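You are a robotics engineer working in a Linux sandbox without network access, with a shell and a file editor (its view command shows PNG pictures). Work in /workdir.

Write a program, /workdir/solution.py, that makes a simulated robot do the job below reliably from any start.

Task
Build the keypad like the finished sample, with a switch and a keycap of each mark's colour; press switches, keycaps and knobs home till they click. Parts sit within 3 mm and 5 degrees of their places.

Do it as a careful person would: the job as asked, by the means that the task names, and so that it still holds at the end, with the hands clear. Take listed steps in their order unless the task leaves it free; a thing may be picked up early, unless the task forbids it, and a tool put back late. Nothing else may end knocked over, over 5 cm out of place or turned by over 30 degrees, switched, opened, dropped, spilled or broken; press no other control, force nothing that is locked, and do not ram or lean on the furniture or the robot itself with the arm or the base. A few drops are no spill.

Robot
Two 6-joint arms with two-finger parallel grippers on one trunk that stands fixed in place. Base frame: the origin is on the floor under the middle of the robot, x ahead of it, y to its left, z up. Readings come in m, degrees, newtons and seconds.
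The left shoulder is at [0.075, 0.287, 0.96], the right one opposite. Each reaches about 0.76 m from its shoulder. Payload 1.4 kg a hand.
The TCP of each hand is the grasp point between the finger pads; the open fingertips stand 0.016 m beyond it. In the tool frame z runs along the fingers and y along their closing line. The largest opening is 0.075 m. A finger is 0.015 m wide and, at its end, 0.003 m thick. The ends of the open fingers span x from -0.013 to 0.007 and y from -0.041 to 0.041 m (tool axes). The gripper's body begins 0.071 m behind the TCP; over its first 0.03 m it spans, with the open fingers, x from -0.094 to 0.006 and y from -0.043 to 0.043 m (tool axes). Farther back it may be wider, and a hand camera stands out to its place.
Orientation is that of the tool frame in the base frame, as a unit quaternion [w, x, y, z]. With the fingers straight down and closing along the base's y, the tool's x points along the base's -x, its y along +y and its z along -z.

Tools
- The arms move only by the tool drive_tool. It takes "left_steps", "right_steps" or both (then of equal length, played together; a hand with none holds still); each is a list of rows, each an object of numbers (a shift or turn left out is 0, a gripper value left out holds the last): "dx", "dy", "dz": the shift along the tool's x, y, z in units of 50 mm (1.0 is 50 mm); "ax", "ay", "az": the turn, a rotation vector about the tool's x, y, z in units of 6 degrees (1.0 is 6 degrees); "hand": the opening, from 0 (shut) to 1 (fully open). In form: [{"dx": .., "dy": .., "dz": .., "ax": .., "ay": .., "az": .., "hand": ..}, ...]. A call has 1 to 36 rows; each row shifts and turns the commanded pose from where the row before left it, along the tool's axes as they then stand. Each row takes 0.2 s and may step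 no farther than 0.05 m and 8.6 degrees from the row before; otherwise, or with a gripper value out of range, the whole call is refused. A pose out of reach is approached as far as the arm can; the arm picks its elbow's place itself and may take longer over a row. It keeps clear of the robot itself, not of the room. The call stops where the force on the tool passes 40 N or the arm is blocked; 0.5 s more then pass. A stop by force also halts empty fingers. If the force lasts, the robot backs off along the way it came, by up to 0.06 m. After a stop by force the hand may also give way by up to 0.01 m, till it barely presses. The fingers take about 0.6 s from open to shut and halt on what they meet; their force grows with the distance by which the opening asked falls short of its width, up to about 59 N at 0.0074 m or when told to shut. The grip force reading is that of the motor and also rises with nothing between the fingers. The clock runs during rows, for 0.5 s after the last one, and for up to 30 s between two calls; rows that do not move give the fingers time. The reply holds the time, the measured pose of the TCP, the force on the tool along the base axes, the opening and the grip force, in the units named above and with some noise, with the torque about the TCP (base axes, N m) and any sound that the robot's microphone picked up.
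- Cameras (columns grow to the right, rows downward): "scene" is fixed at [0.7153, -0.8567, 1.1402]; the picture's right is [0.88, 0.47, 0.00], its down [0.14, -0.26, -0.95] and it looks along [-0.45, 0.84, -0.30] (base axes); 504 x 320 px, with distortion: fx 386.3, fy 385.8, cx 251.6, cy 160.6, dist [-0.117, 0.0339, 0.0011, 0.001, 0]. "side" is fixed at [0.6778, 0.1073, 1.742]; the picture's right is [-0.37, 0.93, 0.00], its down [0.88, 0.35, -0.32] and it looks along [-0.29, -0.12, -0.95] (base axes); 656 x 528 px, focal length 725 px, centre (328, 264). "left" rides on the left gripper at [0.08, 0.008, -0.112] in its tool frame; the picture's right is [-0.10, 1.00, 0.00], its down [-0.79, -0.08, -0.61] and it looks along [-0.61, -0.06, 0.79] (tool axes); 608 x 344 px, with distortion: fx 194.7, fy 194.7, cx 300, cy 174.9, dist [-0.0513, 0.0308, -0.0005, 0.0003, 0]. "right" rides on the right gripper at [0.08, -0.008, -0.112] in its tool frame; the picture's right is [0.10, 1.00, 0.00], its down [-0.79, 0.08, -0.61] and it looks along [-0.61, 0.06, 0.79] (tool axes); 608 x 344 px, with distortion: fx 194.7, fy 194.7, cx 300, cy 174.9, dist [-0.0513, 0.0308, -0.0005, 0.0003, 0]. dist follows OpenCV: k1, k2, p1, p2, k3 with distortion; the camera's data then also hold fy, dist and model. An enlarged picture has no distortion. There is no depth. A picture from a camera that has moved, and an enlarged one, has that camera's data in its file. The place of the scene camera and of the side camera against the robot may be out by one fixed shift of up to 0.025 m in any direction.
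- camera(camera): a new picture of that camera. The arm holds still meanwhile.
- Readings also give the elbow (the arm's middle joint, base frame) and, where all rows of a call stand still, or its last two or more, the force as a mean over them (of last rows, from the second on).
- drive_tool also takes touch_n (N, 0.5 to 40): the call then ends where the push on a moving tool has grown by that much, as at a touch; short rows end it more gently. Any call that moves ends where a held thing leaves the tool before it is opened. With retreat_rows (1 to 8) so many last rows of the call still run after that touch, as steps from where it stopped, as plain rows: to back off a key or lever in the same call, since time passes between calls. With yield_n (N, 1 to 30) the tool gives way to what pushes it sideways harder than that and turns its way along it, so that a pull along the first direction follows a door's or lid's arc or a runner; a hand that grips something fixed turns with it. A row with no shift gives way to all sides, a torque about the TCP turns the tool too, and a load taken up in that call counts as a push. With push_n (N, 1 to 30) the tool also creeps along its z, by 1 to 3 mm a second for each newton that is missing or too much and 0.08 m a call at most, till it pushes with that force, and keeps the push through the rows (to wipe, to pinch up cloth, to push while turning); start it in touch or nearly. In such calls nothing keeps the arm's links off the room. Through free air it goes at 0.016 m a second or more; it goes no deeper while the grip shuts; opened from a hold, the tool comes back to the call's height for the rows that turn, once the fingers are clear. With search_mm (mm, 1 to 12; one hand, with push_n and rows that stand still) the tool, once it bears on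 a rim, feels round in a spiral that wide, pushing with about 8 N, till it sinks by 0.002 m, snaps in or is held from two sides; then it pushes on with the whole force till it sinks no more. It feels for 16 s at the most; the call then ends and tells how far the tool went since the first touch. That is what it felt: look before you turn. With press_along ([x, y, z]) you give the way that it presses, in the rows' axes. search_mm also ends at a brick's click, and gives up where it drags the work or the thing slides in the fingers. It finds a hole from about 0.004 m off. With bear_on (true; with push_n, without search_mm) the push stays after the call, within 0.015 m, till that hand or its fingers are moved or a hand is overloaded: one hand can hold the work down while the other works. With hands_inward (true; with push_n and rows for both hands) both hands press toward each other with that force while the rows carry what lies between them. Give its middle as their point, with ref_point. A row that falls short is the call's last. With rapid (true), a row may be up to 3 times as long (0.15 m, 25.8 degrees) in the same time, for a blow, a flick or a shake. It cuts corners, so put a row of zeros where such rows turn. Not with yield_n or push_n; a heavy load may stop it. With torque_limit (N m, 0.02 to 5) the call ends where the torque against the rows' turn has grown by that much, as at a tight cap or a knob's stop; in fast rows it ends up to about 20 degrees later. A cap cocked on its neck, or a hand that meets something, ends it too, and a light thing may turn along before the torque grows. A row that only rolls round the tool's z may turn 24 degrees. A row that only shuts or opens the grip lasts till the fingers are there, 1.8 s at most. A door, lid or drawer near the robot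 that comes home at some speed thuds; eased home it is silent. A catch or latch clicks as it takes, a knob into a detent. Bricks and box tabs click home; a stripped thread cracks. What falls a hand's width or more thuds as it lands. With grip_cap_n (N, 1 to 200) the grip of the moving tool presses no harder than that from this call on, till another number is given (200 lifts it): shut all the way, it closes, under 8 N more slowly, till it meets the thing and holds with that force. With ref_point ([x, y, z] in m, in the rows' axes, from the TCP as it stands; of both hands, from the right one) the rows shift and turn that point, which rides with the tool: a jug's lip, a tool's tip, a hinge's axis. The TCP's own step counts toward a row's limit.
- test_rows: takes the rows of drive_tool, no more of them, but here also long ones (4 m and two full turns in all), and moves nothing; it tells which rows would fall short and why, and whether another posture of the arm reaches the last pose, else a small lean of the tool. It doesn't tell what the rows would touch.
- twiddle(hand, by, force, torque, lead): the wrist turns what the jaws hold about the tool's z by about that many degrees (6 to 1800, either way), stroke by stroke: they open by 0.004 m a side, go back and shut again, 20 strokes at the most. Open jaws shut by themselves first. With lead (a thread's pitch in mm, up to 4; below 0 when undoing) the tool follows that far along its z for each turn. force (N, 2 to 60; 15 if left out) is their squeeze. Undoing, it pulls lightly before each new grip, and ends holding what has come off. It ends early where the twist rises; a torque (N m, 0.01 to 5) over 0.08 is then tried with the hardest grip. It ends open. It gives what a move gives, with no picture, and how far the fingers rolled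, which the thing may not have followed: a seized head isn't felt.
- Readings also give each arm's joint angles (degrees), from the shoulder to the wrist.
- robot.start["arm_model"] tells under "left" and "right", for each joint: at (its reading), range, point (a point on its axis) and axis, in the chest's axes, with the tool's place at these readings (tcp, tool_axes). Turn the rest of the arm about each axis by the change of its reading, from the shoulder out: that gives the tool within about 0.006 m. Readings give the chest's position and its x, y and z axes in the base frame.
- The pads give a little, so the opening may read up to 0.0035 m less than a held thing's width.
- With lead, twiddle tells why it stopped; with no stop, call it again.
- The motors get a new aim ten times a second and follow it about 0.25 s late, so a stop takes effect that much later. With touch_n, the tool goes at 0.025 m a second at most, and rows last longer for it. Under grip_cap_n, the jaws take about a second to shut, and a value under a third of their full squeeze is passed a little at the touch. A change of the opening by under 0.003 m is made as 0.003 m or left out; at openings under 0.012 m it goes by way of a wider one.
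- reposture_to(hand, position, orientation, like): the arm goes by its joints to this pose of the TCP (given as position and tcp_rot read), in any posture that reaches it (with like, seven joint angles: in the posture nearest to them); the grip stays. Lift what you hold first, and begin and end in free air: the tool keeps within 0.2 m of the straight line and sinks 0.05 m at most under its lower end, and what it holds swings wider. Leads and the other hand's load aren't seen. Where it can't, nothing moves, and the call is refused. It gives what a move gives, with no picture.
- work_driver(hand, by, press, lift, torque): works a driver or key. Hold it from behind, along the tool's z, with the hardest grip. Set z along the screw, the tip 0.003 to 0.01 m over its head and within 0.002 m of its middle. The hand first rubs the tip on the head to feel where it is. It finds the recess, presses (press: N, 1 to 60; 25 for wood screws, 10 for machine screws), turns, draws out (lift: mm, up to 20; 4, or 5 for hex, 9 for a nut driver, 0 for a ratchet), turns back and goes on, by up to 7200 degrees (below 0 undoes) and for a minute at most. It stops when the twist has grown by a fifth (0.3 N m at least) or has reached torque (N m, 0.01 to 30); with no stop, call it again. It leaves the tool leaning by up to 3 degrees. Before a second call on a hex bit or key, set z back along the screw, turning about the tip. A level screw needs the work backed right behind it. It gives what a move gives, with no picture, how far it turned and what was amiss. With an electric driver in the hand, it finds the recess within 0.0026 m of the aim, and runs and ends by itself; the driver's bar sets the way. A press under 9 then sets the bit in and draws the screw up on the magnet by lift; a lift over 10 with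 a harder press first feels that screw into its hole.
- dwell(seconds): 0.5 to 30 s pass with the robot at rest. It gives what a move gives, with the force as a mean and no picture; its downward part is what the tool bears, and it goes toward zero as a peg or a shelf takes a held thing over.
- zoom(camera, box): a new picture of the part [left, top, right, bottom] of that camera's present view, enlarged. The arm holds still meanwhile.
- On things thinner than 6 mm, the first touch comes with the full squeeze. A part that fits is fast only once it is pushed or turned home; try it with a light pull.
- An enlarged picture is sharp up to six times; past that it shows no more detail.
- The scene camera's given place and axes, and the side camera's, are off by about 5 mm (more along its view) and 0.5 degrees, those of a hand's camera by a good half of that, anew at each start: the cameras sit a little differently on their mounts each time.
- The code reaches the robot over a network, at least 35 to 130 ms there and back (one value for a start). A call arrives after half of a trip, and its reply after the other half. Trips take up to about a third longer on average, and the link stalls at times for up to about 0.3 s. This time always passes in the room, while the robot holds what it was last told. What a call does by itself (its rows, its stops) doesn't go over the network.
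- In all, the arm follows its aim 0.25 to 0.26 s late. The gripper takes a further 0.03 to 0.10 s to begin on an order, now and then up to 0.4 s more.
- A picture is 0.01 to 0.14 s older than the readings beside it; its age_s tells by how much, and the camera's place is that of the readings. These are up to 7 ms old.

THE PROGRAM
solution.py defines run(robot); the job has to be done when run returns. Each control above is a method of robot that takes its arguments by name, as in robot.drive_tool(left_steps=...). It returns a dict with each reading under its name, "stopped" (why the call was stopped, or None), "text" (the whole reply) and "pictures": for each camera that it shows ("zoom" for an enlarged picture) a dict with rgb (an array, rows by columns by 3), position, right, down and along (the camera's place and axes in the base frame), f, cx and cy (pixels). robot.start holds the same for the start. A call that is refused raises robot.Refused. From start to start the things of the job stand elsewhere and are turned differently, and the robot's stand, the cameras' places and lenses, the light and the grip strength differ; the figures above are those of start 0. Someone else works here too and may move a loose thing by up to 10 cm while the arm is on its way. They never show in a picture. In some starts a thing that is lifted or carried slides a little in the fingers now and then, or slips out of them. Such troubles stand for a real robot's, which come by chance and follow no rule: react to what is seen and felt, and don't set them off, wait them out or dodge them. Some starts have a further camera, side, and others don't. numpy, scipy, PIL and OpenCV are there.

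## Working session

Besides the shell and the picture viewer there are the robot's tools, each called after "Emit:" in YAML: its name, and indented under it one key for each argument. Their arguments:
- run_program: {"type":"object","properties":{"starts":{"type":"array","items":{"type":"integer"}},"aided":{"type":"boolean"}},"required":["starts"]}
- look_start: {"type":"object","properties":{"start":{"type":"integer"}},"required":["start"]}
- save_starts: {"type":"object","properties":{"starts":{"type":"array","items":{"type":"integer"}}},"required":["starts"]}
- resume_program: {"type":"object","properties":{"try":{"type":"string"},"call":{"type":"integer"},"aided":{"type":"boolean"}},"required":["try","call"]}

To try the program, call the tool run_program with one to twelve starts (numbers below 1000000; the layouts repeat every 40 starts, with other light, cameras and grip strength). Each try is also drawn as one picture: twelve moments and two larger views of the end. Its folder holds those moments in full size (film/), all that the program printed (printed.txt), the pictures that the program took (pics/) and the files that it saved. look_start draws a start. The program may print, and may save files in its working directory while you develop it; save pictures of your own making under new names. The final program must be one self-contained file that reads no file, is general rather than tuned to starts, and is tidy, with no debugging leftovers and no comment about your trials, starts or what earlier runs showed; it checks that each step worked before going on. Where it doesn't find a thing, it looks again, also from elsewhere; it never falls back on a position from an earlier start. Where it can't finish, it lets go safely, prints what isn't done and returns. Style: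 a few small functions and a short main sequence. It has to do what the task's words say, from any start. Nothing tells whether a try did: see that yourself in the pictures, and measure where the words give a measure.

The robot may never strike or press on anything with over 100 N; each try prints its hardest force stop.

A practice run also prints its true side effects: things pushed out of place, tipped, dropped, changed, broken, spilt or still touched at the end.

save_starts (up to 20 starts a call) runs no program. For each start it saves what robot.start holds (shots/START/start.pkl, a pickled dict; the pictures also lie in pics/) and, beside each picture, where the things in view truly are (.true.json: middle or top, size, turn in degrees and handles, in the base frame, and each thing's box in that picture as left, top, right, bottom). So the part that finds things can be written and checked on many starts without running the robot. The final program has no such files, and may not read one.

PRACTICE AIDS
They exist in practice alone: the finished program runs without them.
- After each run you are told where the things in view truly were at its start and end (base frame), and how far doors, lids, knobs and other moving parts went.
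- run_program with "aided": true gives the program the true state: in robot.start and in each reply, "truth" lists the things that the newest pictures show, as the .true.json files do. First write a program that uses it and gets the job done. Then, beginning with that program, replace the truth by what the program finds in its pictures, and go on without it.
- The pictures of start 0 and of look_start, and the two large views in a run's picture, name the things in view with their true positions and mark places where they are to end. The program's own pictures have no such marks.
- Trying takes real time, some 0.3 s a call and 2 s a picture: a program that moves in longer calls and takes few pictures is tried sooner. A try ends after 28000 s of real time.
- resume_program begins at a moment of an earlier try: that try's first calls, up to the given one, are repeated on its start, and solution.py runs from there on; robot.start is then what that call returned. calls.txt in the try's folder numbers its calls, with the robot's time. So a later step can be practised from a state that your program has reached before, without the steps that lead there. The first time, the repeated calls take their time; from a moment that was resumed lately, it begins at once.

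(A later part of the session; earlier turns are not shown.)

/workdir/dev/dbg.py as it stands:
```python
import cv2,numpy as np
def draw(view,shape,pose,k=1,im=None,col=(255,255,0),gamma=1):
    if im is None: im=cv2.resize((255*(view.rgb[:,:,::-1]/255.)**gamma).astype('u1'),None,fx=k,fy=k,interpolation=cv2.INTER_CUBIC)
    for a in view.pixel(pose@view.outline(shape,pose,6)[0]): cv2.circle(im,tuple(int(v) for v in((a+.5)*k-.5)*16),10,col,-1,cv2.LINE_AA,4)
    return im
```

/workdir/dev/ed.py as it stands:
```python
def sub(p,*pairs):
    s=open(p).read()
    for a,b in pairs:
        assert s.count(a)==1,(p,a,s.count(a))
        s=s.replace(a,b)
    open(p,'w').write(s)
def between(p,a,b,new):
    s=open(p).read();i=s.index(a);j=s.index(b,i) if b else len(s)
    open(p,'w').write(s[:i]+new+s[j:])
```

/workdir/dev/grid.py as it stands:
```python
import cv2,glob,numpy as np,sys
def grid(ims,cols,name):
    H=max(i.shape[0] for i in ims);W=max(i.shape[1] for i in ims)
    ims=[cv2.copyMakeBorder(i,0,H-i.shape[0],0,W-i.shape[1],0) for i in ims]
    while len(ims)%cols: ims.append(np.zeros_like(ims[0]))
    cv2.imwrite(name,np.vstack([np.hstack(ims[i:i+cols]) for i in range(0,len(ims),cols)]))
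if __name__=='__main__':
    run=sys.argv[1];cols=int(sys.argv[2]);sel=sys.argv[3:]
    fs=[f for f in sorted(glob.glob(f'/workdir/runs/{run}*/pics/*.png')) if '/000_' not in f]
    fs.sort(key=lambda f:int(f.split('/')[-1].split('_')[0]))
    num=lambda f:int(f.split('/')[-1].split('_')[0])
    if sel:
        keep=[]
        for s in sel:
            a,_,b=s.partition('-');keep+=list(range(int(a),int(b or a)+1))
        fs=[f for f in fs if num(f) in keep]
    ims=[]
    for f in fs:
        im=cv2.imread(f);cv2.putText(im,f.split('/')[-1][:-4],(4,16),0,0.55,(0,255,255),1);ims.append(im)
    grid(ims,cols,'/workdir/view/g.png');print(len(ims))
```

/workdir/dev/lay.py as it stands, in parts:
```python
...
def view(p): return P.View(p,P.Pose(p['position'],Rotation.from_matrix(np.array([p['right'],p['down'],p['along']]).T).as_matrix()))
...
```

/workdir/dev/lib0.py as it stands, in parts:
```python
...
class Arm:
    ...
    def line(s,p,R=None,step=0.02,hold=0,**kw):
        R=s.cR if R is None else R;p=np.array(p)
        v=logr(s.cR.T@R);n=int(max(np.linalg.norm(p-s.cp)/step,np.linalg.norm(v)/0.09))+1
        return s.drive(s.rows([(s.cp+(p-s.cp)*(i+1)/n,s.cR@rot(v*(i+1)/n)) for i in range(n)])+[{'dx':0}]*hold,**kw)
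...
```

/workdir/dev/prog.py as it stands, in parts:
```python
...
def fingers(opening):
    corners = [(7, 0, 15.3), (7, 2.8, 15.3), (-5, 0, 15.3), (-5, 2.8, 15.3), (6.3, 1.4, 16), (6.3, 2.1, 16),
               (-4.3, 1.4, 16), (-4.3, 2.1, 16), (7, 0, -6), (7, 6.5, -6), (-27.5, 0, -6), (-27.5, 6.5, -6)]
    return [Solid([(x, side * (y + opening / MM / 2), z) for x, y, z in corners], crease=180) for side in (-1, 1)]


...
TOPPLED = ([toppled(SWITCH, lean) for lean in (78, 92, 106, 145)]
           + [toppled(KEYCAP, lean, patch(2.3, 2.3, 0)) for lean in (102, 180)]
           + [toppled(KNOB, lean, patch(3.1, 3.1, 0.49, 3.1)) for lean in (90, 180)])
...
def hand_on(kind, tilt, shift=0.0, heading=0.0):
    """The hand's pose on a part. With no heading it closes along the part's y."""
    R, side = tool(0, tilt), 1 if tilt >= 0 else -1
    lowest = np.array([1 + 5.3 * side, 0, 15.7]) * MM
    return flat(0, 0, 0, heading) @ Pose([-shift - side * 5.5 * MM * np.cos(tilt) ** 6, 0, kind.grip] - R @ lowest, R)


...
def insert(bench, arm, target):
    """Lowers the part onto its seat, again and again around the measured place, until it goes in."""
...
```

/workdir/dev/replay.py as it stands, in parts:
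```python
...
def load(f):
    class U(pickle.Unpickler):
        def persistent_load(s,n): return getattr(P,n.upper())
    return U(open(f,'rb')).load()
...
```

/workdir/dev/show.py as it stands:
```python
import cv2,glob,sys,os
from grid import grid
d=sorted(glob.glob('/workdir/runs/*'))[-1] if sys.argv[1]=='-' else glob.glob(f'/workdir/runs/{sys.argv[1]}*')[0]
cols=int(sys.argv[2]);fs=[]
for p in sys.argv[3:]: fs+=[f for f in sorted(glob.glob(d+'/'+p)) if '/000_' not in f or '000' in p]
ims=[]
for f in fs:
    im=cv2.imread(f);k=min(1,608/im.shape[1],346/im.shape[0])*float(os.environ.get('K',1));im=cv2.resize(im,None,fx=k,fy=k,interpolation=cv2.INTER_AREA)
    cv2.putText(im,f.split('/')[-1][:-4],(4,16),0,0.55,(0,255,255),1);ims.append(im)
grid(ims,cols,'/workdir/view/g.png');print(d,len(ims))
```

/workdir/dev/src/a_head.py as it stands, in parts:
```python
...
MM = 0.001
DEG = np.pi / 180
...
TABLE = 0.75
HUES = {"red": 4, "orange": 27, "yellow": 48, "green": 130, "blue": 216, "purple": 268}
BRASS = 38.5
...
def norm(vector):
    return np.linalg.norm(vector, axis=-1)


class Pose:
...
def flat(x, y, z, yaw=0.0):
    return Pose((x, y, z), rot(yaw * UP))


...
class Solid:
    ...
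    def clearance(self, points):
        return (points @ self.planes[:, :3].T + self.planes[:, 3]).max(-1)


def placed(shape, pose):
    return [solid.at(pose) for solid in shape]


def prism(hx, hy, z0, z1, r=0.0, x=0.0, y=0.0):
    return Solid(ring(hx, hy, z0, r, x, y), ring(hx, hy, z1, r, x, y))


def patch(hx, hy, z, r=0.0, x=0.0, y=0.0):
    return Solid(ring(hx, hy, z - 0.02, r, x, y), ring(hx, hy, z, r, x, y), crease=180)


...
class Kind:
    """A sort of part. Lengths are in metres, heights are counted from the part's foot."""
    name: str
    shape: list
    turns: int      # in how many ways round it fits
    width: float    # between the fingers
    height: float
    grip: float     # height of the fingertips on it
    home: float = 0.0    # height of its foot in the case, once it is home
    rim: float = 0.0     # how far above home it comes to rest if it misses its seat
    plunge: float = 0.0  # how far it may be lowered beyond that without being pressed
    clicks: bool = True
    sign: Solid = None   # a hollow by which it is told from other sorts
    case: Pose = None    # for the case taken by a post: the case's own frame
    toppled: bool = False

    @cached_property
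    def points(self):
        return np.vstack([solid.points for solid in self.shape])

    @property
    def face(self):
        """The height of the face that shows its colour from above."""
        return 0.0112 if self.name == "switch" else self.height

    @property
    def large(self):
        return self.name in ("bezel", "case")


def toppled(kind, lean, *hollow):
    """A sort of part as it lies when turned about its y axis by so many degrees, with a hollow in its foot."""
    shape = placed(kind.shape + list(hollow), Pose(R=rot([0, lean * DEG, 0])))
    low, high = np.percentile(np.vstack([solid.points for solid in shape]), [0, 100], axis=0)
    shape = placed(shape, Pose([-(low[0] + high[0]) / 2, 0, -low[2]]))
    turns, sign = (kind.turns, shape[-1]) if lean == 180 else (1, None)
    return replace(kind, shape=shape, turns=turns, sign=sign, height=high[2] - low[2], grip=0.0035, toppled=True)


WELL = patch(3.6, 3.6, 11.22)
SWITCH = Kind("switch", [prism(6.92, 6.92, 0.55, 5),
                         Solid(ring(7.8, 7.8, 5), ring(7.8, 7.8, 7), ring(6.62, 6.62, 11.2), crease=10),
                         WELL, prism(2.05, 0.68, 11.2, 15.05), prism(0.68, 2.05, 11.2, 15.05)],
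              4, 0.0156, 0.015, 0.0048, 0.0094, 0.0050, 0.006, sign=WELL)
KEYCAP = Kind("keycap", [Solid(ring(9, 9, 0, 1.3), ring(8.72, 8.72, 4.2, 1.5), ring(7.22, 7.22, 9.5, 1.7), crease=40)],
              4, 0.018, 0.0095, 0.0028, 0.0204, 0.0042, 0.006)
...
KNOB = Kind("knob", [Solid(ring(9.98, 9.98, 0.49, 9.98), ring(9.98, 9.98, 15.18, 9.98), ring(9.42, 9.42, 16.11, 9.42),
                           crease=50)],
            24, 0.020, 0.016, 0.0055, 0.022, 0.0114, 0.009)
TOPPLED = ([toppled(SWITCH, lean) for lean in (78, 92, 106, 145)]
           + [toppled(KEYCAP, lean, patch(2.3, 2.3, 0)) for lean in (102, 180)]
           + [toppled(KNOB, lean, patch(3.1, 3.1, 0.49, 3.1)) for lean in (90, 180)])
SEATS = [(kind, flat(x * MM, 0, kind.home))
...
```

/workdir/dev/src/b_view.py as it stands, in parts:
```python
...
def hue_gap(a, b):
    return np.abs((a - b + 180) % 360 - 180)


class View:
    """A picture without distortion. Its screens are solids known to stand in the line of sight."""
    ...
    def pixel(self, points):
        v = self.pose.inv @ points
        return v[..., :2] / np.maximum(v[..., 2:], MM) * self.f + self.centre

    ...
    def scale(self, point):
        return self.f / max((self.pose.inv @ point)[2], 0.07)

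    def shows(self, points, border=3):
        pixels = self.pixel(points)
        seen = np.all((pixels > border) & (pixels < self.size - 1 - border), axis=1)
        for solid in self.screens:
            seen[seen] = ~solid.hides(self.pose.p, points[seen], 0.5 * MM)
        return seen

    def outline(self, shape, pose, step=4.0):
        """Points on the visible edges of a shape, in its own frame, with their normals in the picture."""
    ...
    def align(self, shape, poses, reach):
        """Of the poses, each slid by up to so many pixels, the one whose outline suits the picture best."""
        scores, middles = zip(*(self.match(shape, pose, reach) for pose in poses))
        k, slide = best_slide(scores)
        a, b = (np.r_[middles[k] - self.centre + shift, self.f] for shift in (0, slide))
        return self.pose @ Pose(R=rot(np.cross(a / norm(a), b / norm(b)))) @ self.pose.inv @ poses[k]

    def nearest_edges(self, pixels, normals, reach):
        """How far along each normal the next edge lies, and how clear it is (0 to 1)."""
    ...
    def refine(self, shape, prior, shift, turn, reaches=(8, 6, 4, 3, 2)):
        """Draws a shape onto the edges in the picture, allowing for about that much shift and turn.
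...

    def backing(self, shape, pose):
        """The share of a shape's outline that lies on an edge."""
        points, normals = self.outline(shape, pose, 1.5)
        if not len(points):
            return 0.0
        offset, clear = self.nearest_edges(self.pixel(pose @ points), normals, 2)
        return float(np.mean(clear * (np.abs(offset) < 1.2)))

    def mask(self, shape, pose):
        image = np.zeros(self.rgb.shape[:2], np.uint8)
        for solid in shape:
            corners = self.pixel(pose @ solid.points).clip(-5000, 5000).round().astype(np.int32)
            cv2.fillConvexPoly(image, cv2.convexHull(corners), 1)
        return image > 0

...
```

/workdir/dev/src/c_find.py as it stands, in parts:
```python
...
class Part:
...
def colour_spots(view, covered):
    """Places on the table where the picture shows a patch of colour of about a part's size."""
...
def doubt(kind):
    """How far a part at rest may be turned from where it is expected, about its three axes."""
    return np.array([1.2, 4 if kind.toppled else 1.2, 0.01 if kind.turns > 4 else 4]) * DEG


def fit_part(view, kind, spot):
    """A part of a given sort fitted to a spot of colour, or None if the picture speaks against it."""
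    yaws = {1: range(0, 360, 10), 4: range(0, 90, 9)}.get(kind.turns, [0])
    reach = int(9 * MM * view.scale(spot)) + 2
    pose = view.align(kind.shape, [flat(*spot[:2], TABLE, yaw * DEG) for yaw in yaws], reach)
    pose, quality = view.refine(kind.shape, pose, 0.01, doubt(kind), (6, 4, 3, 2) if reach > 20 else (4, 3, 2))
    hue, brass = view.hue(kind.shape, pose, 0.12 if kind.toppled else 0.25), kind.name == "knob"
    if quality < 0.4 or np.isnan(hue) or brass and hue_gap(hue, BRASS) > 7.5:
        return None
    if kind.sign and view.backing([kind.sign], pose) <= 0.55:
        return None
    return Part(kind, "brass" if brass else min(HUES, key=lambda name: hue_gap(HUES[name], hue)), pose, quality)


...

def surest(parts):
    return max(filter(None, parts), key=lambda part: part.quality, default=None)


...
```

```bash
cd /workdir/runs/035_start3016; grep -n "OFF AIM\|SHORT" log.txt | sed 's/  */ /g' | cut -c1-260 | head -8;  grep -n "OFF AIM\|SHORT" log.txt | sed 's/  */ /g' | cut -c1-260 | tail -4; grep -v "^   see\|^   press\|heard" log.txt | grep -v "scan v[0-9]* [0-9]* \[\]" | sed 's/np.float64//g; s/  */ /g' | cut -c1-170 | grep -v "^ gripped\|####\|^ take" | sed -n '/== blue keycap/,$p'| awk '/== (brass|purple|green|blue)/{p=1} /== (orange|red|yellow|white)/{p=0} p' | head -50; cd ../../dev; cat t14.py; python3 show.py 035_start3009 4 'v40[0-9]*' 'v41[5-9]*' 'v42[0]*'
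```

```text
231: SHORT left h n: row 12 (row 12: the arm would meet the robot's body; short by 0.004 m and 3.0 degrees)
232: OFF AIM left (<[314.8 342.3 829.1] [-13.3 135.9 6.4]>, <[319.7 342.1 829.7] [-12.2 138.7 6.4]>) <[319.6 341.4 829.9] [-12. 138.7 6.4]> ['time_s: 912.0']
233: SHORT left h n: row 1 (row 1: the arm would meet the robot's body; short by 0.005 m and 3.0 degrees)
234: OFF AIM left (<[314.8 342.3 829.1] [-13.3 135.9 6.4]>, <[319.6 341.8 829.9] [-12. 138.7 6.4]>) <[319.6 341.8 829.9] [-12. 138.7 6.4]> ['time_s: 913.7']
235: SHORT left h n: row 1 (row 1: the arm would meet the robot's body; short by 0.005 m and 3.0 degrees)
236: OFF AIM left (<[314.8 342.3 829.1] [-13.3 135.9 6.4]>, <[319.6 341.8 829.9] [-12. 138.7 6.4]>) <[319.6 341.8 829.9] [-12. 138.7 6.4]> ['time_s: 915.3']
237: SHORT left h n: row 1 (row 1: the arm would meet the robot's body; short by 0.005 m and 3.0 degrees)
238: OFF AIM left (<[314.8 342.3 829.1] [-13.3 135.9 6.4]>, <[319.6 341.8 829.9] [-12. 138.7 6.4]>) <[319.6 341.8 829.8] [-12. 138.7 6.4]> ['time_s: 917.0']
255: SHORT left h n: row 1 (row 1: the arm would meet the robot's body; short by 0.005 m and 3.0 degrees)
256: OFF AIM left (<[314.8 342.3 829.1] [-13.3 135.9 6.4]>, <[319.6 341.8 829.8] [-12. 138.7 6.4]>) <[319.6 341.8 829.8] [-12. 138.7 6.4]> ['time_s: 929.5']
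257: SHORT left h n: row 1 (row 1: the arm would meet the robot's body; short by 0.005 m and 3.0 degrees)
258: OFF AIM left (<[314.8 342.3 829.1] [-13.3 135.9 6.4]>, <[319.6 341.8 829.8] [-12. 138.7 6.4]>) <[319.6 341.8 829.8] [-12. 138.7 6.4]> ['time_s: 931.2']
== blue keycap t=1234.8 real 728
 plan w18 blue keycap left cost 2.3 tilt 16 from <[520. 126.1 751.1] [ 0.6 -0.8 -20.5]> q0.76 to <[-9.5 0. 20.4] [0. 0. 0.]> 
 DROP injected row 7/16 from <[514.9 123.7 832.9] [ 30.7 163.7 -3. ]> to <[472.2 33.2 817.8] [120.3 120.1 -16. ]>
!! blue keycap: it slipped out of the fingers
== blue keycap t=1262.1 real 743
 scan v189 10 [(('keycap', 'blue'), False, <[490.3 66. 765.3] [ 0.1 -0.9 25.2]>, (0.61))]
 scan v190 9 [(('keycap', 'blue'), 4, <[503.9 93.3 747.1] [ -1.3 -0.6 -63. ]>, (0.55))]
 scan v191 9 [(('keycap', 'blue'), False, <[489.5 66.9 767. ] [ 0.1 -0.4 24.3]>, (0.83))]
 scan v192 9 [(('keycap', 'blue'), False, <[489.7 67.2 765.6] [ 0.7 -1. 24.9]>, (0.59))]
 plan w18 blue keycap left cost 7.9 tilt 12 from <[489.7 67.2 765.6] [ 0.7 -1. 24.9]> q0.59 to <[-9.5 0. 20.4] [0. 0. 0.]> 
 inspect v200 <[0. 0. 0.4] [ 0.9 -0.3 0.8]> q0.88
== purple keycap t=1381.0 real 816
 plan w18 purple keycap right cost 2.1 tilt 16 from <[ 495.9 -202. 752.1] [ 0.2 0.1 101.6]> q0.75 to <[28.6 0. 20.4] [ 0. 0. 180.]> 
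 DROP injected row 2/12 from <[ 492.4 -203.5 834.3] [-130.5 105.5 15.2]> to <[471.8 -0.8 826.1] [-118.9 113.9 15.3]>
!! purple keycap: it slipped out of the fingers
== purple keycap t=1404.8 real 828
 scan v215 7 [(('keycap', 'purple'), False, <[ 500.9 -126.6 751.4] [ 0.7 -1. 9. ]>, (0.73))]
 scan v216 7 [(('keycap', 'purple'), False, <[ 499. -134.1 754.8] [ 1. -1.6 9.3]>, (0.68))]
 plan w18 purple keycap right cost 6.0 tilt 8 from <[ 499. -134.1 754.8] [ 1. -1.6 9.3]> q0.68 to <[28.6 0. 20.4] [ 0. 0. 180.]> 
 SLID <[ 1.2 -0.3 0.8] [ 0.1 -0.6 -0.3]>
 inspect v224 <[0.1 0. 0.6] [-0.2 0.6 0. ]> q0.87
== brass knob t=1537.2 real 916
 plan w20 brass knob right cost 3.0 tilt 0 from <[ 408.6 -117.9 751.7] [-0. -1. 14.9]> q0.73 to <[390. 30. 750.] [ 0. 0. -60.]> STOP-OVER
 plan w20 brass knob left cost 0.0 tilt 0 from <[394.9 22.6 751.2] [ 0.1 -0.7 -0. ]> q0.75 to <[-76. 0. 22.] [ 0. 0. 135.]> 
 DROP injected row 2/11 from <[394.2 21.5 831.5] [ -2. -177.5 -1.6]> to <[469.9 97.5 833.1] [-67.4 165.8 0.7]>
!! brass knob: it slipped out of the fingers
== brass knob t=1605.7 real 956
 scan v250 3 [(('knob', 'brass'), False, <[530. -24.1 754.8] [ 0.1 0.1 -0.1]>, (0.57))]
 plan w20 brass knob right cost 3.9 tilt 24 from <[530. -24.1 754.8] [ 0.1 0.1 14.9]> q0.57 to <[390. 30. 750.] [ 0. 0. -30.]> STOP-OVER
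 scan v253 4 [(('knob', 'brass'), 6, <[423.9 49.1 751.2] [ 0.2 0.8 -135.9]>, (0.78)), (('knob', 'brass'), False, <[393.6 22.6 751.1] [-0. -0.5 -0. ]>, (0.75))]
 scan v254 4 [(('knob', 'brass'), False, <[395.2 17.3 748.2] [-0.4 -0.7 -0. ]>, (0.66)), (('knob', 'brass'), 6, <[428.2 43.4 755.2] [ 0.3 -1.4 45.7]>, (0.62))]
 plan w20 brass knob left cost 0.1 tilt 0 from <[395.2 17.3 748.2] [ 0.6 -0.9 -135. ]> q0.66 to <[-76. 0. 22.] [0. 0. 0.]> 
 inspect v262 <[-0.1 -0. 1.4] [-0.3 -2.6 -0. ]> q0.76
== brass knob t=1698.3 real 1013
 scan v263 3 [(('knob', 'brass'), 6, <[413.4 33.6 738.7] [ -1.4 0.4 132.4]>, (0.47))]
 scan v264 3 [(('knob', 'brass'), 6, <[420.9 57. 748.8] [ 3.2 0.7 -137.5]>, (0.6))]
 scan v265 3 [(('knob', 'brass'), 6, <[426.4 43.3 761.7] [-1.6 2.3 42.8]>, (0.84))]
 plan w20 brass knob left cost 16.5 TOPPLED6 tilt 20 from <[426.4 43.3 761.7] [-1.6 2.3 42.8]> q0.84 to <[400. 20. 756.1] [ 13.6 -50.8 27.9]> STOP-OVER
 scan v270 2 [(('knob', 'brass'), False, <[380.4 13.1 754.6] [-0.1 0.1 -0. ]>, (0.81))]
 scan v271 3 [(('knob', 'brass'), False, <[381.2 24.7 753.6] [ 0.5 -0.9 0. ]>, (0.69))]
 plan w20 brass knob right cost 0.1 tilt 0 from <[381.2 24.7 753.6] [ 0.7 -0.8 -15. ]> q0.69 to <[76. 0. 22.] [ 0. 0. 15.]> 
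 DROP injected row 4/14 from <[380.5 18.9 834.7] [ 22. 177.6 0.9]> to <[469.6 -45.1 829.4] [-106.6 -143.4 1.5]>
!! brass knob: it slipped out of the fingers
== brass knob t=1796.8 real 1068
 scan v274 3 [(('knob', 'brass'), False, <[417.8 1.1 755.6] [-0.2 1. -0.2]>, 0.65)]
 scan v275 3 [(('knob', 'brass'), False, <[417.3 2.3 750.5] [-1.9 -0.2 0.1]>, (0.71))]
 plan w20 brass knob right cost 0.0 tilt 0 from <[417.3 2.3 750.5] [ -1.5 1.6 105.1]> q0.71 to <[76. 0. 22.] [ -0. -0. -150.]> 
 inspect v294 <[ 0.2 -0.6 1. ] [-1.6 1.7 -0. ]> q0.73
END {'calls': 589, 'relay': 16, 'setbacks': {'green switch: it slipped out of the fingers': 1, 'green switch: the hand does not get round it': 6, 'green switch: it is not
import sys,glob,pickle,time,numpy as np,cv2,prog as P
from dbg import draw
from grid import grid
def lean(k): return '' if not k.upright else str((78,92,106,145,102,180,90,180)[P.TOPPLED.index(k)])
def tile(v,spot,part,txt):
    im=draw(v,part.kind.shape,part.pose,k=3,gamma=.8) if part else cv2.resize(v.rgb[:,:,::-1],None,fx=3,fy=3)
    c=(v.pixel(spot)*3).astype(int);r=int(v.scale(spot)*.02*3);im=cv2.copyMakeBorder(im,r,r,r,r,0)[c[1]:c[1]+2*r,c[0]:c[0]+2*r];im=cv2.resize(im,(150,150),interpolation=cv2.INTER_AREA)
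    for i,t in enumerate(txt): cv2.putText(im,t,(2,12+13*i if i<1 else 145),0,0.42,(0,255,255),1)
    return im
def test(v,ims,only_toppled=False,cov=None,lim=(1500,1e9)):
    n=0
    for spot in P.colour_spots(v,np.zeros(v.rgb.shape[:2],bool) if cov is None else cov):
        if not lim[0]<v.scale(spot)<lim[1] or not v.shows(spot[None],.013*v.scale(spot))[0]: continue
        up=P.fit_part(v,P.SWITCH,spot) or P.surest(P.fit_part(v,k,spot) for k in (P.KEYCAP,P.KNOB))
        ly=P.surest(P.fit_part(v,k,spot) for k in P.TOPPLED);n+=1
        part=ly if ly and (not up or ly.quality>up.quality+.05) else up
        if only_toppled and not (ly and (not up or ly.quality>up.quality-.03)): continue
        f=lambda p:f'{p.kind.name[:3]}{lean(p.kind)} {p.quality:.2f}' if p else '-'
        ims.append(tile(v,spot,part,[f(part)+f' s{v.scale(spot):.0f}',f(up if part is ly else ly)]))
    return n
if __name__=='__main__':
    ims=[];t=time.time()
    for d in sorted(glob.glob('/workdir/runs/034*')):
        for kind,colour,at,vs,hp,hR in pickle.load(open(d+'/drops.pkl','rb')):
            s=vs[0];v=P.View(s,P.Pose(s['p'],s['R']),P.placed(P.fingers(.04),P.Pose(hp,hR)));v.rgb=v.rgb
            cov=np.zeros(v.rgb.shape[:2],bool)
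            for x,y,a in ({'09':[(.508,.051,-105),(.53,.27,90)],'16':[(.47,.02,-90),(.47,.25,90)]}[d[-2:]]): cov|=v.mask([P.prism(96,27,0,30)],P.flat(x,y,.75,a*P.DEG))
            test(v,ims,cov=cov,lim=(1850,1e9))
    print(len(ims),time.time()-t);grid(ims[:96],12,'/workdir/view/g.png')
/workdir/runs/035_start3009 16
```

View /workdir/view/g.png

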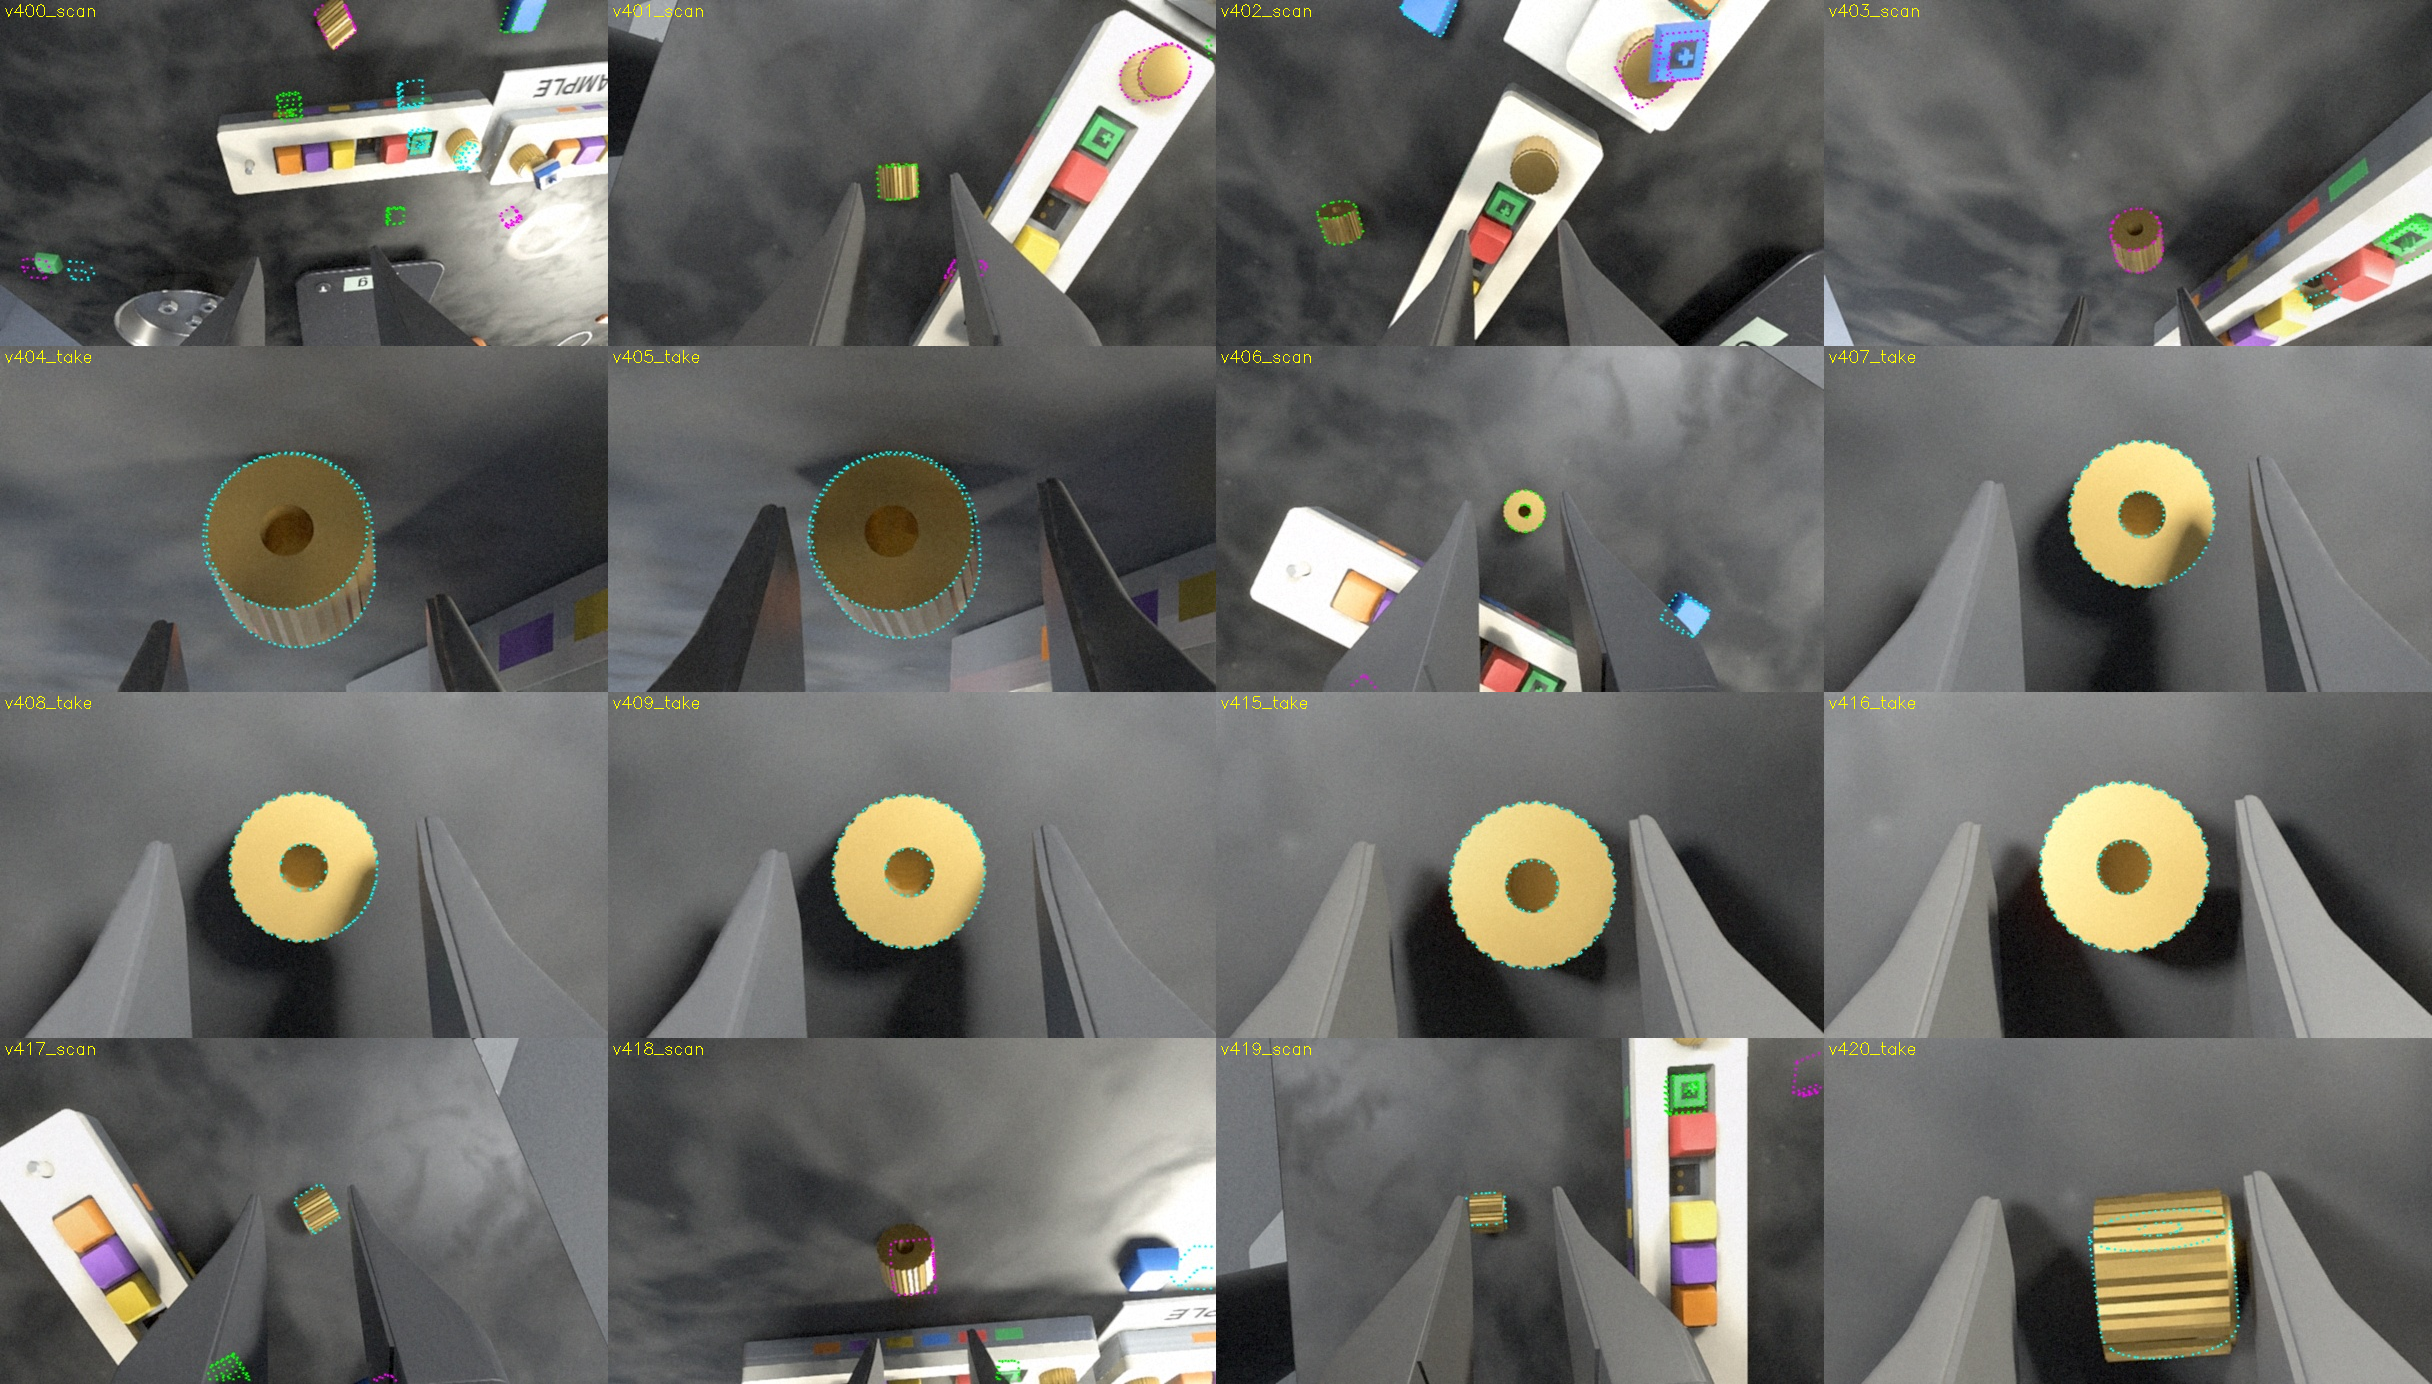

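```bash
cd /workdir/dev; cat replay.py; cat dbg.py; ls ../runs/035_start3009 | head -5; ls ../runs/035_start3009/pics | wc -l;  ls ../runs/035_start3009/pics | head -8; ls ../runs/035_start3009/st; cat ../runs/035_start3009/pics/$(ls ../runs/035_start3009/pics | grep zoom.json | head -1); sed -n '95,100p' ../runs/035_start3009/calls.txt | cut -c1-200
```

```text
import sys,glob,json,pickle,numpy as np,cv2,prog as P
from scipy.spatial.transform import Rotation
def jpose(j): return P.Pose(j['position'],Rotation.from_matrix(np.array([j['right'],j['down'],j['along']]).T).as_matrix())
def load(f):
    class U(pickle.Unpickler):
        def persistent_load(s,n): return getattr(P,n.upper())
    return U(open(f,'rb')).load()
def views(d):
    """(call, bench, step, view) for each zoom after the first snapshot"""
    calls=[int(l.split()[0]) for l in open(d+'/calls.txt') if l.strip().endswith('zoom')]
    fs=sorted(glob.glob(d+'/pics/*zoom.json'),key=lambda f:int(f.split('/')[-1].split('_')[0]))
    st=sorted(int(f.split('/')[-1][:-4]) for f in glob.glob(d+'/st/*.pkl'))
    cur=None
    for c,f in zip(calls,fs):
        s=[k for k in st if k<c]
        if not s: continue
        if cur!=s[-1]: cur=s[-1];b,k=load(d+f'/st/{cur}.pkl')
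        j=json.load(open(f));j['rgb']=cv2.imread(f[:-4]+'png')[:,:,::-1].copy()
        yield c,b,k,j,f
import cv2,numpy as np
def draw(view,shape,pose,k=1,im=None,col=(255,255,0),gamma=1):
    if im is None: im=cv2.resize((255*(view.rgb[:,:,::-1]/255.)**gamma).astype('u1'),None,fx=k,fy=k,interpolation=cv2.INTER_CUBIC)
    for a in view.pixel(pose@view.outline(shape,pose,6)[0]): cv2.circle(im,tuple(int(v) for v in((a+.5)*k-.5)*16),10,col,-1,cv2.LINE_AA,4)
    return im
calls.txt
film
film.png
log.txt
pics
982
000_left.json
000_left.png
000_right.json
000_right.png
000_scene.json
000_scene.png
000_side.json
000_side.png
1011.pkl
250.pkl
286.pkl
61.pkl
674.pkl
714.pkl
775.pkl
803.pkl
830.pkl
853.pkl
928.pkl
953.pkl
976.pkl
{"position": [0.3411, 0.12, 1.007], "right": [0.0975, 0.995, 0.025], "down": [0.5875, -0.0778, 0.8054], "along": [0.8033, -0.0637, -0.5921], "f": 323.8, "cx": 316.9, "cy": 297.7, "age_s": 0.04}95 173.5 s drive_tool
96 176.1 s drive_tool
97 176.1 s zoom
98 177.9 s drive_tool
99 180.5 s drive_tool
100 180.5 s zoom
```

```bash
cd /workdir/runs/035_start3009; grep "take v40[4-9]\|take v41\|take v42\|take v43\|take v44" log.txt | cut -c1-100; grep -n -B6 -A3 "STOP stopped" log.txt | cut -c1-200; python3 - <<'EOF'
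import sys; sys.path.insert(0,'/workdir/dev')
import prog as P, numpy as np
for t in (-32,-20,-8,8,20,44):
    h=P.hand_on(P.TOPPLED[7],t*P.DEG); print(t,(h@P.TIP*1000).round(1),(h@P.fingers(.03)[0].points)[:,2].min().round(4),(h@P.BULK)[:,2].min().round(4))
EOF
```

```text
   take v404 q0.51 tip [-2.5 -0.3 16.8] lean 2.5
   take v405 q0.39 tip [ 0.1 -2.   3.6] lean 2.3
   take v407 q0.68 tip [-4.7 -1.  31.1] lean 2.1
   take v408 q0.65 tip [-3.8 -0.3 28.1] lean 3.5
   take v409 q0.65 tip [-4.2  0.8 23.4] lean 0.6
   take v415 q0.59 tip [-6.6 -3.2 10.9] lean 1.7
   take v416 q0.50 tip [-7.  -1.7  8.6] lean 0.5
   take v420 q0.53 tip [-17.9  -3.7  26. ] lean 3.7
   take v421 q0.67 tip [-2.6 -0.4 29.7] lean 0.9
   take v422 q0.54 tip [-7.6 -0.4 28.6] lean 0.6
   take v436 q0.52 tip [ 3.7  1.  13.9] lean 4.7
   take v437 q0.37 tip [1.5 1.3 3.2] lean 4.6
   take v439 q0.60 tip [-7.2 -5.7 26.8] lean 2.9
   take v440 q0.61 tip [-6.3 -1.6 26.8] lean 0.4
   take v441 q0.66 tip [-5.9 -1.7 34.7] lean 2.5
   take v448 q0.54 tip [-7.6 -2.  10.8] lean 1.5
   take v449 q0.55 tip [-7.8 -0.4  8.3] lean 0.8
494-  scan v345 15 [(('keycap', 'purple'), 5, <[409.4 157.5 750.1] [-0.1  0.1 77.1]>, np.float64(0.88))]
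495-  scan v346 15 [(('keycap', 'purple'), 5, <[413.7 160.3 761.7] [ 0.5 -2.7 77.4]>, np.float64(0.86))]
496-  plan w18 purple keycap left cost 1.9 TOPPLED5 tilt 32 from <[413.7 160.3 761.7] [   2.9    0.5 -102.6]> q0.86 to <[360.  230.  757.2] [  0. -76.   0.]> STOP-OVER
497-   take v347 q0.79 tip [-12.4   5.1  42.3] lean 0.4
498-   take v348 q0.79 tip [-9.  -0.1  8.9] lean 0.4
499-  gripped 16.9 lag [-2.4 -1.1 -3.1]
500:  STOP stopped in row 2 (left hand): the force on the tool passed its limit at 40 N (the readings are from after the stop); the commanded pose is now the measured one
501-  scan v349 16 [(('keycap', 'purple'), 4, <[361.3 228.5 746. ] [-0.2  1.3 -1.7]>, np.float64(0.74))]
502-  scan v350 17 [(('keycap', 'purple'), 4, <[365.4 229.4 750.1] [-0.2  0.8 -1.1]>, np.float64(0.87))]
503-  plan w18 purple keycap left cost 4.2 TOPPLED4 tilt 20 from <[365.4 229.4 750.1] [-0.2  0.8 -1.1]> q0.87 to <[430.   10.  755.4] [  0. -64.   0.]> STOP-OVER
-32 [-6.9  0.   9.1] 0.0032 0.0231
-20 [-6.2  0.   7.1] 0.0032 0.0482
-8 [-5.3  0.   5. ] 0.0032 0.0714
8 [-5.2  0.   3.5] 0.0032 0.0842
20 [-3.8  0.   3.5] 0.0032 0.0726
44 [-0.8  0.   3.5] 0.0033 0.0145
```

```bash
cd /workdir/dev; python3 - <<'EOF'
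from ed import *
sub('src/a_head.py',
("""    turns, sign = (kind.turns, shape[-1]) if lean == 180 else (1, None)
    return replace(kind, shape=shape, turns=turns, sign=sign, height=high[2] - low[2], grip=0.0035, toppled=True)
""","""    return replace(kind, shape=shape, turns=kind.turns if lean == 180 else 1, height=high[2] - low[2], grip=0.0035,
                   hollow=True, toppled=True)
"""),
("    sign: Solid = None   # a hollow by which it is told from other sorts\n","    hollow: bool = False  # whether the last solid of its shape is a hollow by which it can be told\n"),
("WELL = patch(3.6, 3.6, 11.22)\n",""),
("""                         WELL, prism(2.05, 0.68, 11.2, 15.05), prism(0.68, 2.05, 11.2, 15.05)],
              4, 0.0156, 0.015, 0.0048, 0.0094, 0.0050, 0.006, sign=WELL)""",
"""                         prism(2.05, 0.68, 11.2, 15.05), prism(0.68, 2.05, 11.2, 15.05), patch(3.6, 3.6, 11.22)],
              4, 0.0156, 0.015, 0.0048, 0.0094, 0.0050, 0.006, hollow=True)"""),
("patch(2.3, 2.3, 0))","patch(2.3, 2.3, -0.02))"),("patch(3.1, 3.1, 0.49, 3.1)","patch(3.1, 3.1, 0.47, 3.1)"))
between('src/b_view.py','    def backing(','    def mask(','''    def backing(self, shape, pose):
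        """The share of the outline of a shape's last solid that lies on an edge; NaN if that is hidden."""
        points, normals = self.outline(shape, pose, 1.5)
        own = shape[-1].clearance(points) < 1e-6
        if own.sum() < 8:
            return np.nan
        offset, clear = self.nearest_edges(self.pixel(pose @ points[own]), normals[own], 2)
        return float(np.mean(clear * (np.abs(offset) < 1.2)))

''')
between('src/c_find.py','def fit_part(','def surest(','''def fit_part(view, kind, spot, quarter=0):
    """A part of a given sort, turned within one quarter of the circle, fitted to a spot of colour; or None."""
    yaws = [0] if kind.turns > 4 else range(90 * quarter, 90 * quarter + 90, 9)
    reach = int(9 * MM * view.scale(spot)) + 2
    pose = view.align(kind.shape, [flat(*spot[:2], TABLE, yaw * DEG) for yaw in yaws], reach)
    pose, quality = view.refine(kind.shape, pose, 0.01, doubt(kind), (6, 4, 3, 2) if reach > 20 else (4, 3, 2))
    hue, brass = view.hue(kind.shape, pose, 0.12 if kind.toppled else 0.25), kind.name == "knob"
    if quality < 0.4 or np.isnan(hue) or brass and hue_gap(hue, BRASS) > 7.5:
        return None
    if kind.hollow and kind.turns > 1 and not view.backing(kind.shape, pose) > 0.55:
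        return None
    return Part(kind, "brass" if brass else min(HUES, key=lambda name: hue_gap(HUES[name], hue)), pose, quality)


def merit(view, part, stain):
    """How well a part explains a patch of colour: by its edges, by the pixels that it covers and by its hollow."""
    shape, pose = part.kind.shape, part.pose
    painted = view.mask(shape, pose)
    if part.kind.name == "switch":
        base, body = (norm(pose @ solid.points.mean(0) - view.pose.p) for solid in shape[:2])
        painted = view.mask(shape[1:], pose) & ~(view.mask(shape[:1], pose) & (base < body))
    hollow = np.nan_to_num(view.backing(shape, pose) - 0.35) if part.kind.hollow else 0.0
    return part.quality + np.sum(painted & stain) / np.sum(painted | stain) + 0.4 * hollow


def identify(view, spot, upset):
    """The part at a spot of colour, if any. Those that are upset, given by name and colour, may lie any way up."""
    part = fit_part(view, SWITCH, spot) or surest(fit_part(view, kind, spot) for kind in (KEYCAP, KNOB))
    hue = view.hue([prism(6, 6, -3, 3)], Pose(spot), 0.1)
    names = {name for name, colour in upset if hue_gap(hue, HUES.get(colour, BRASS)) < 15}
    if names:
        stain = (hue_gap(view.hues, hue) < 18) & view.mask([prism(14, 14, -7, 14, 14)], Pose(spot))
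        parts = [part] + [fit_part(view, kind, spot, quarter) for kind in TOPPLED if kind.name in names
                          for quarter in range(4 if kind.turns == 1 else 1)]
        part = max(filter(None, parts), key=lambda part: merit(view, part, stain), default=None)
    return part and replace(part, quality=part.quality * min(1.0, view.scale(spot) / 2500) ** 0.5)


''')
EOF
sh mk.sh
cat > t14.py <<'EOF'
import sys,glob,pickle,time,numpy as np,cv2,prog as P
from dbg import draw
from grid import grid
def lean(k): return '' if not k.toppled else str((78,92,106,145,102,180,90,180)[P.TOPPLED.index(k)])
def tile(v,spot,part,txt):
    im=draw(v,part.kind.shape,part.pose,k=3,gamma=.8) if part else cv2.resize(v.rgb[:,:,::-1],None,fx=3,fy=3)
    if part and part.kind.turns==1:
        a,b=(v.pixel(part.pose@[x,0,.008])*3 for x in (0,.017));cv2.line(im,tuple((a*.3+b*.7).astype(int)),tuple(b.astype(int)),(0,0,255),3)
    c=(v.pixel(spot)*3).astype(int);r=int(v.scale(spot)*.02*3);im=cv2.copyMakeBorder(im,r,r,r,r,0)[c[1]:c[1]+2*r,c[0]:c[0]+2*r];im=cv2.resize(im,(150,150),interpolation=cv2.INTER_AREA)
    for i,t in enumerate(txt): cv2.putText(im,t,(2,12+13*i if i<1 else 145),0,0.42,(0,255,255),1)
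    return im
ALL={(n,c) for n in('switch','keycap') for c in P.HUES}|{('knob','brass')}
M=[];m0=P.merit
def merit(v,p,s): r=m0(v,p,s);M.append((r,p));return r
P.merit=merit
def test(v,ims,cov=None,lim=(1500,1e9),upset=ALL,keep=lambda p:True):
    for spot in P.colour_spots(v,np.zeros(v.rgb.shape[:2],bool) if cov is None else cov):
        if not lim[0]<v.scale(spot)<lim[1] or not v.shows(spot[None],.013*v.scale(spot))[0]: continue
        M.clear();part=P.identify(v,spot,upset);M.sort(key=lambda m:-m[0])
        if not M or not keep(part): continue
        f=lambda m:f'{m[1].kind.name[:3]}{lean(m[1].kind)} {m[0]:.2f}'
        o=[m for m in M if m[1].kind.name!=part.kind.name or m[1].kind.toppled!=part.kind.toppled or part.kind.turns==1 and np.cos(m[1].pose.yaw-part.pose.yaw)<.8]
        ims.append(tile(v,spot,part,[f(M[0])+f' s{v.scale(spot):.0f}',f(o[0]) if o else '-']))
if __name__=='__main__':
    ims=[];t=time.time()
    for d in sorted(glob.glob('/workdir/runs/034*')):
        for kind,colour,at,vs,hp,hR in pickle.load(open(d+'/drops.pkl','rb')):
            s=vs[0];v=P.View(s,P.Pose(s['p'],s['R']),P.placed(P.fingers(.04),P.Pose(hp,hR)));v.rgb=v.rgb
            cov=np.zeros(v.rgb.shape[:2],bool)
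            for x,y,a in ({'09':[(.508,.051,-105),(.53,.27,90)],'16':[(.47,.02,-90),(.47,.25,90)]}[d[-2:]]): cov|=v.mask([P.prism(96,27,0,30)],P.flat(x,y,.75,a*P.DEG))
            test(v,ims,cov=cov,lim=(1850,1e9))
    print(len(ims),time.time()-t);grid(ims[:96],12,'/workdir/view/g.png')
EOF
python3 t14.py
```

```text
88 50.02396583557129
```

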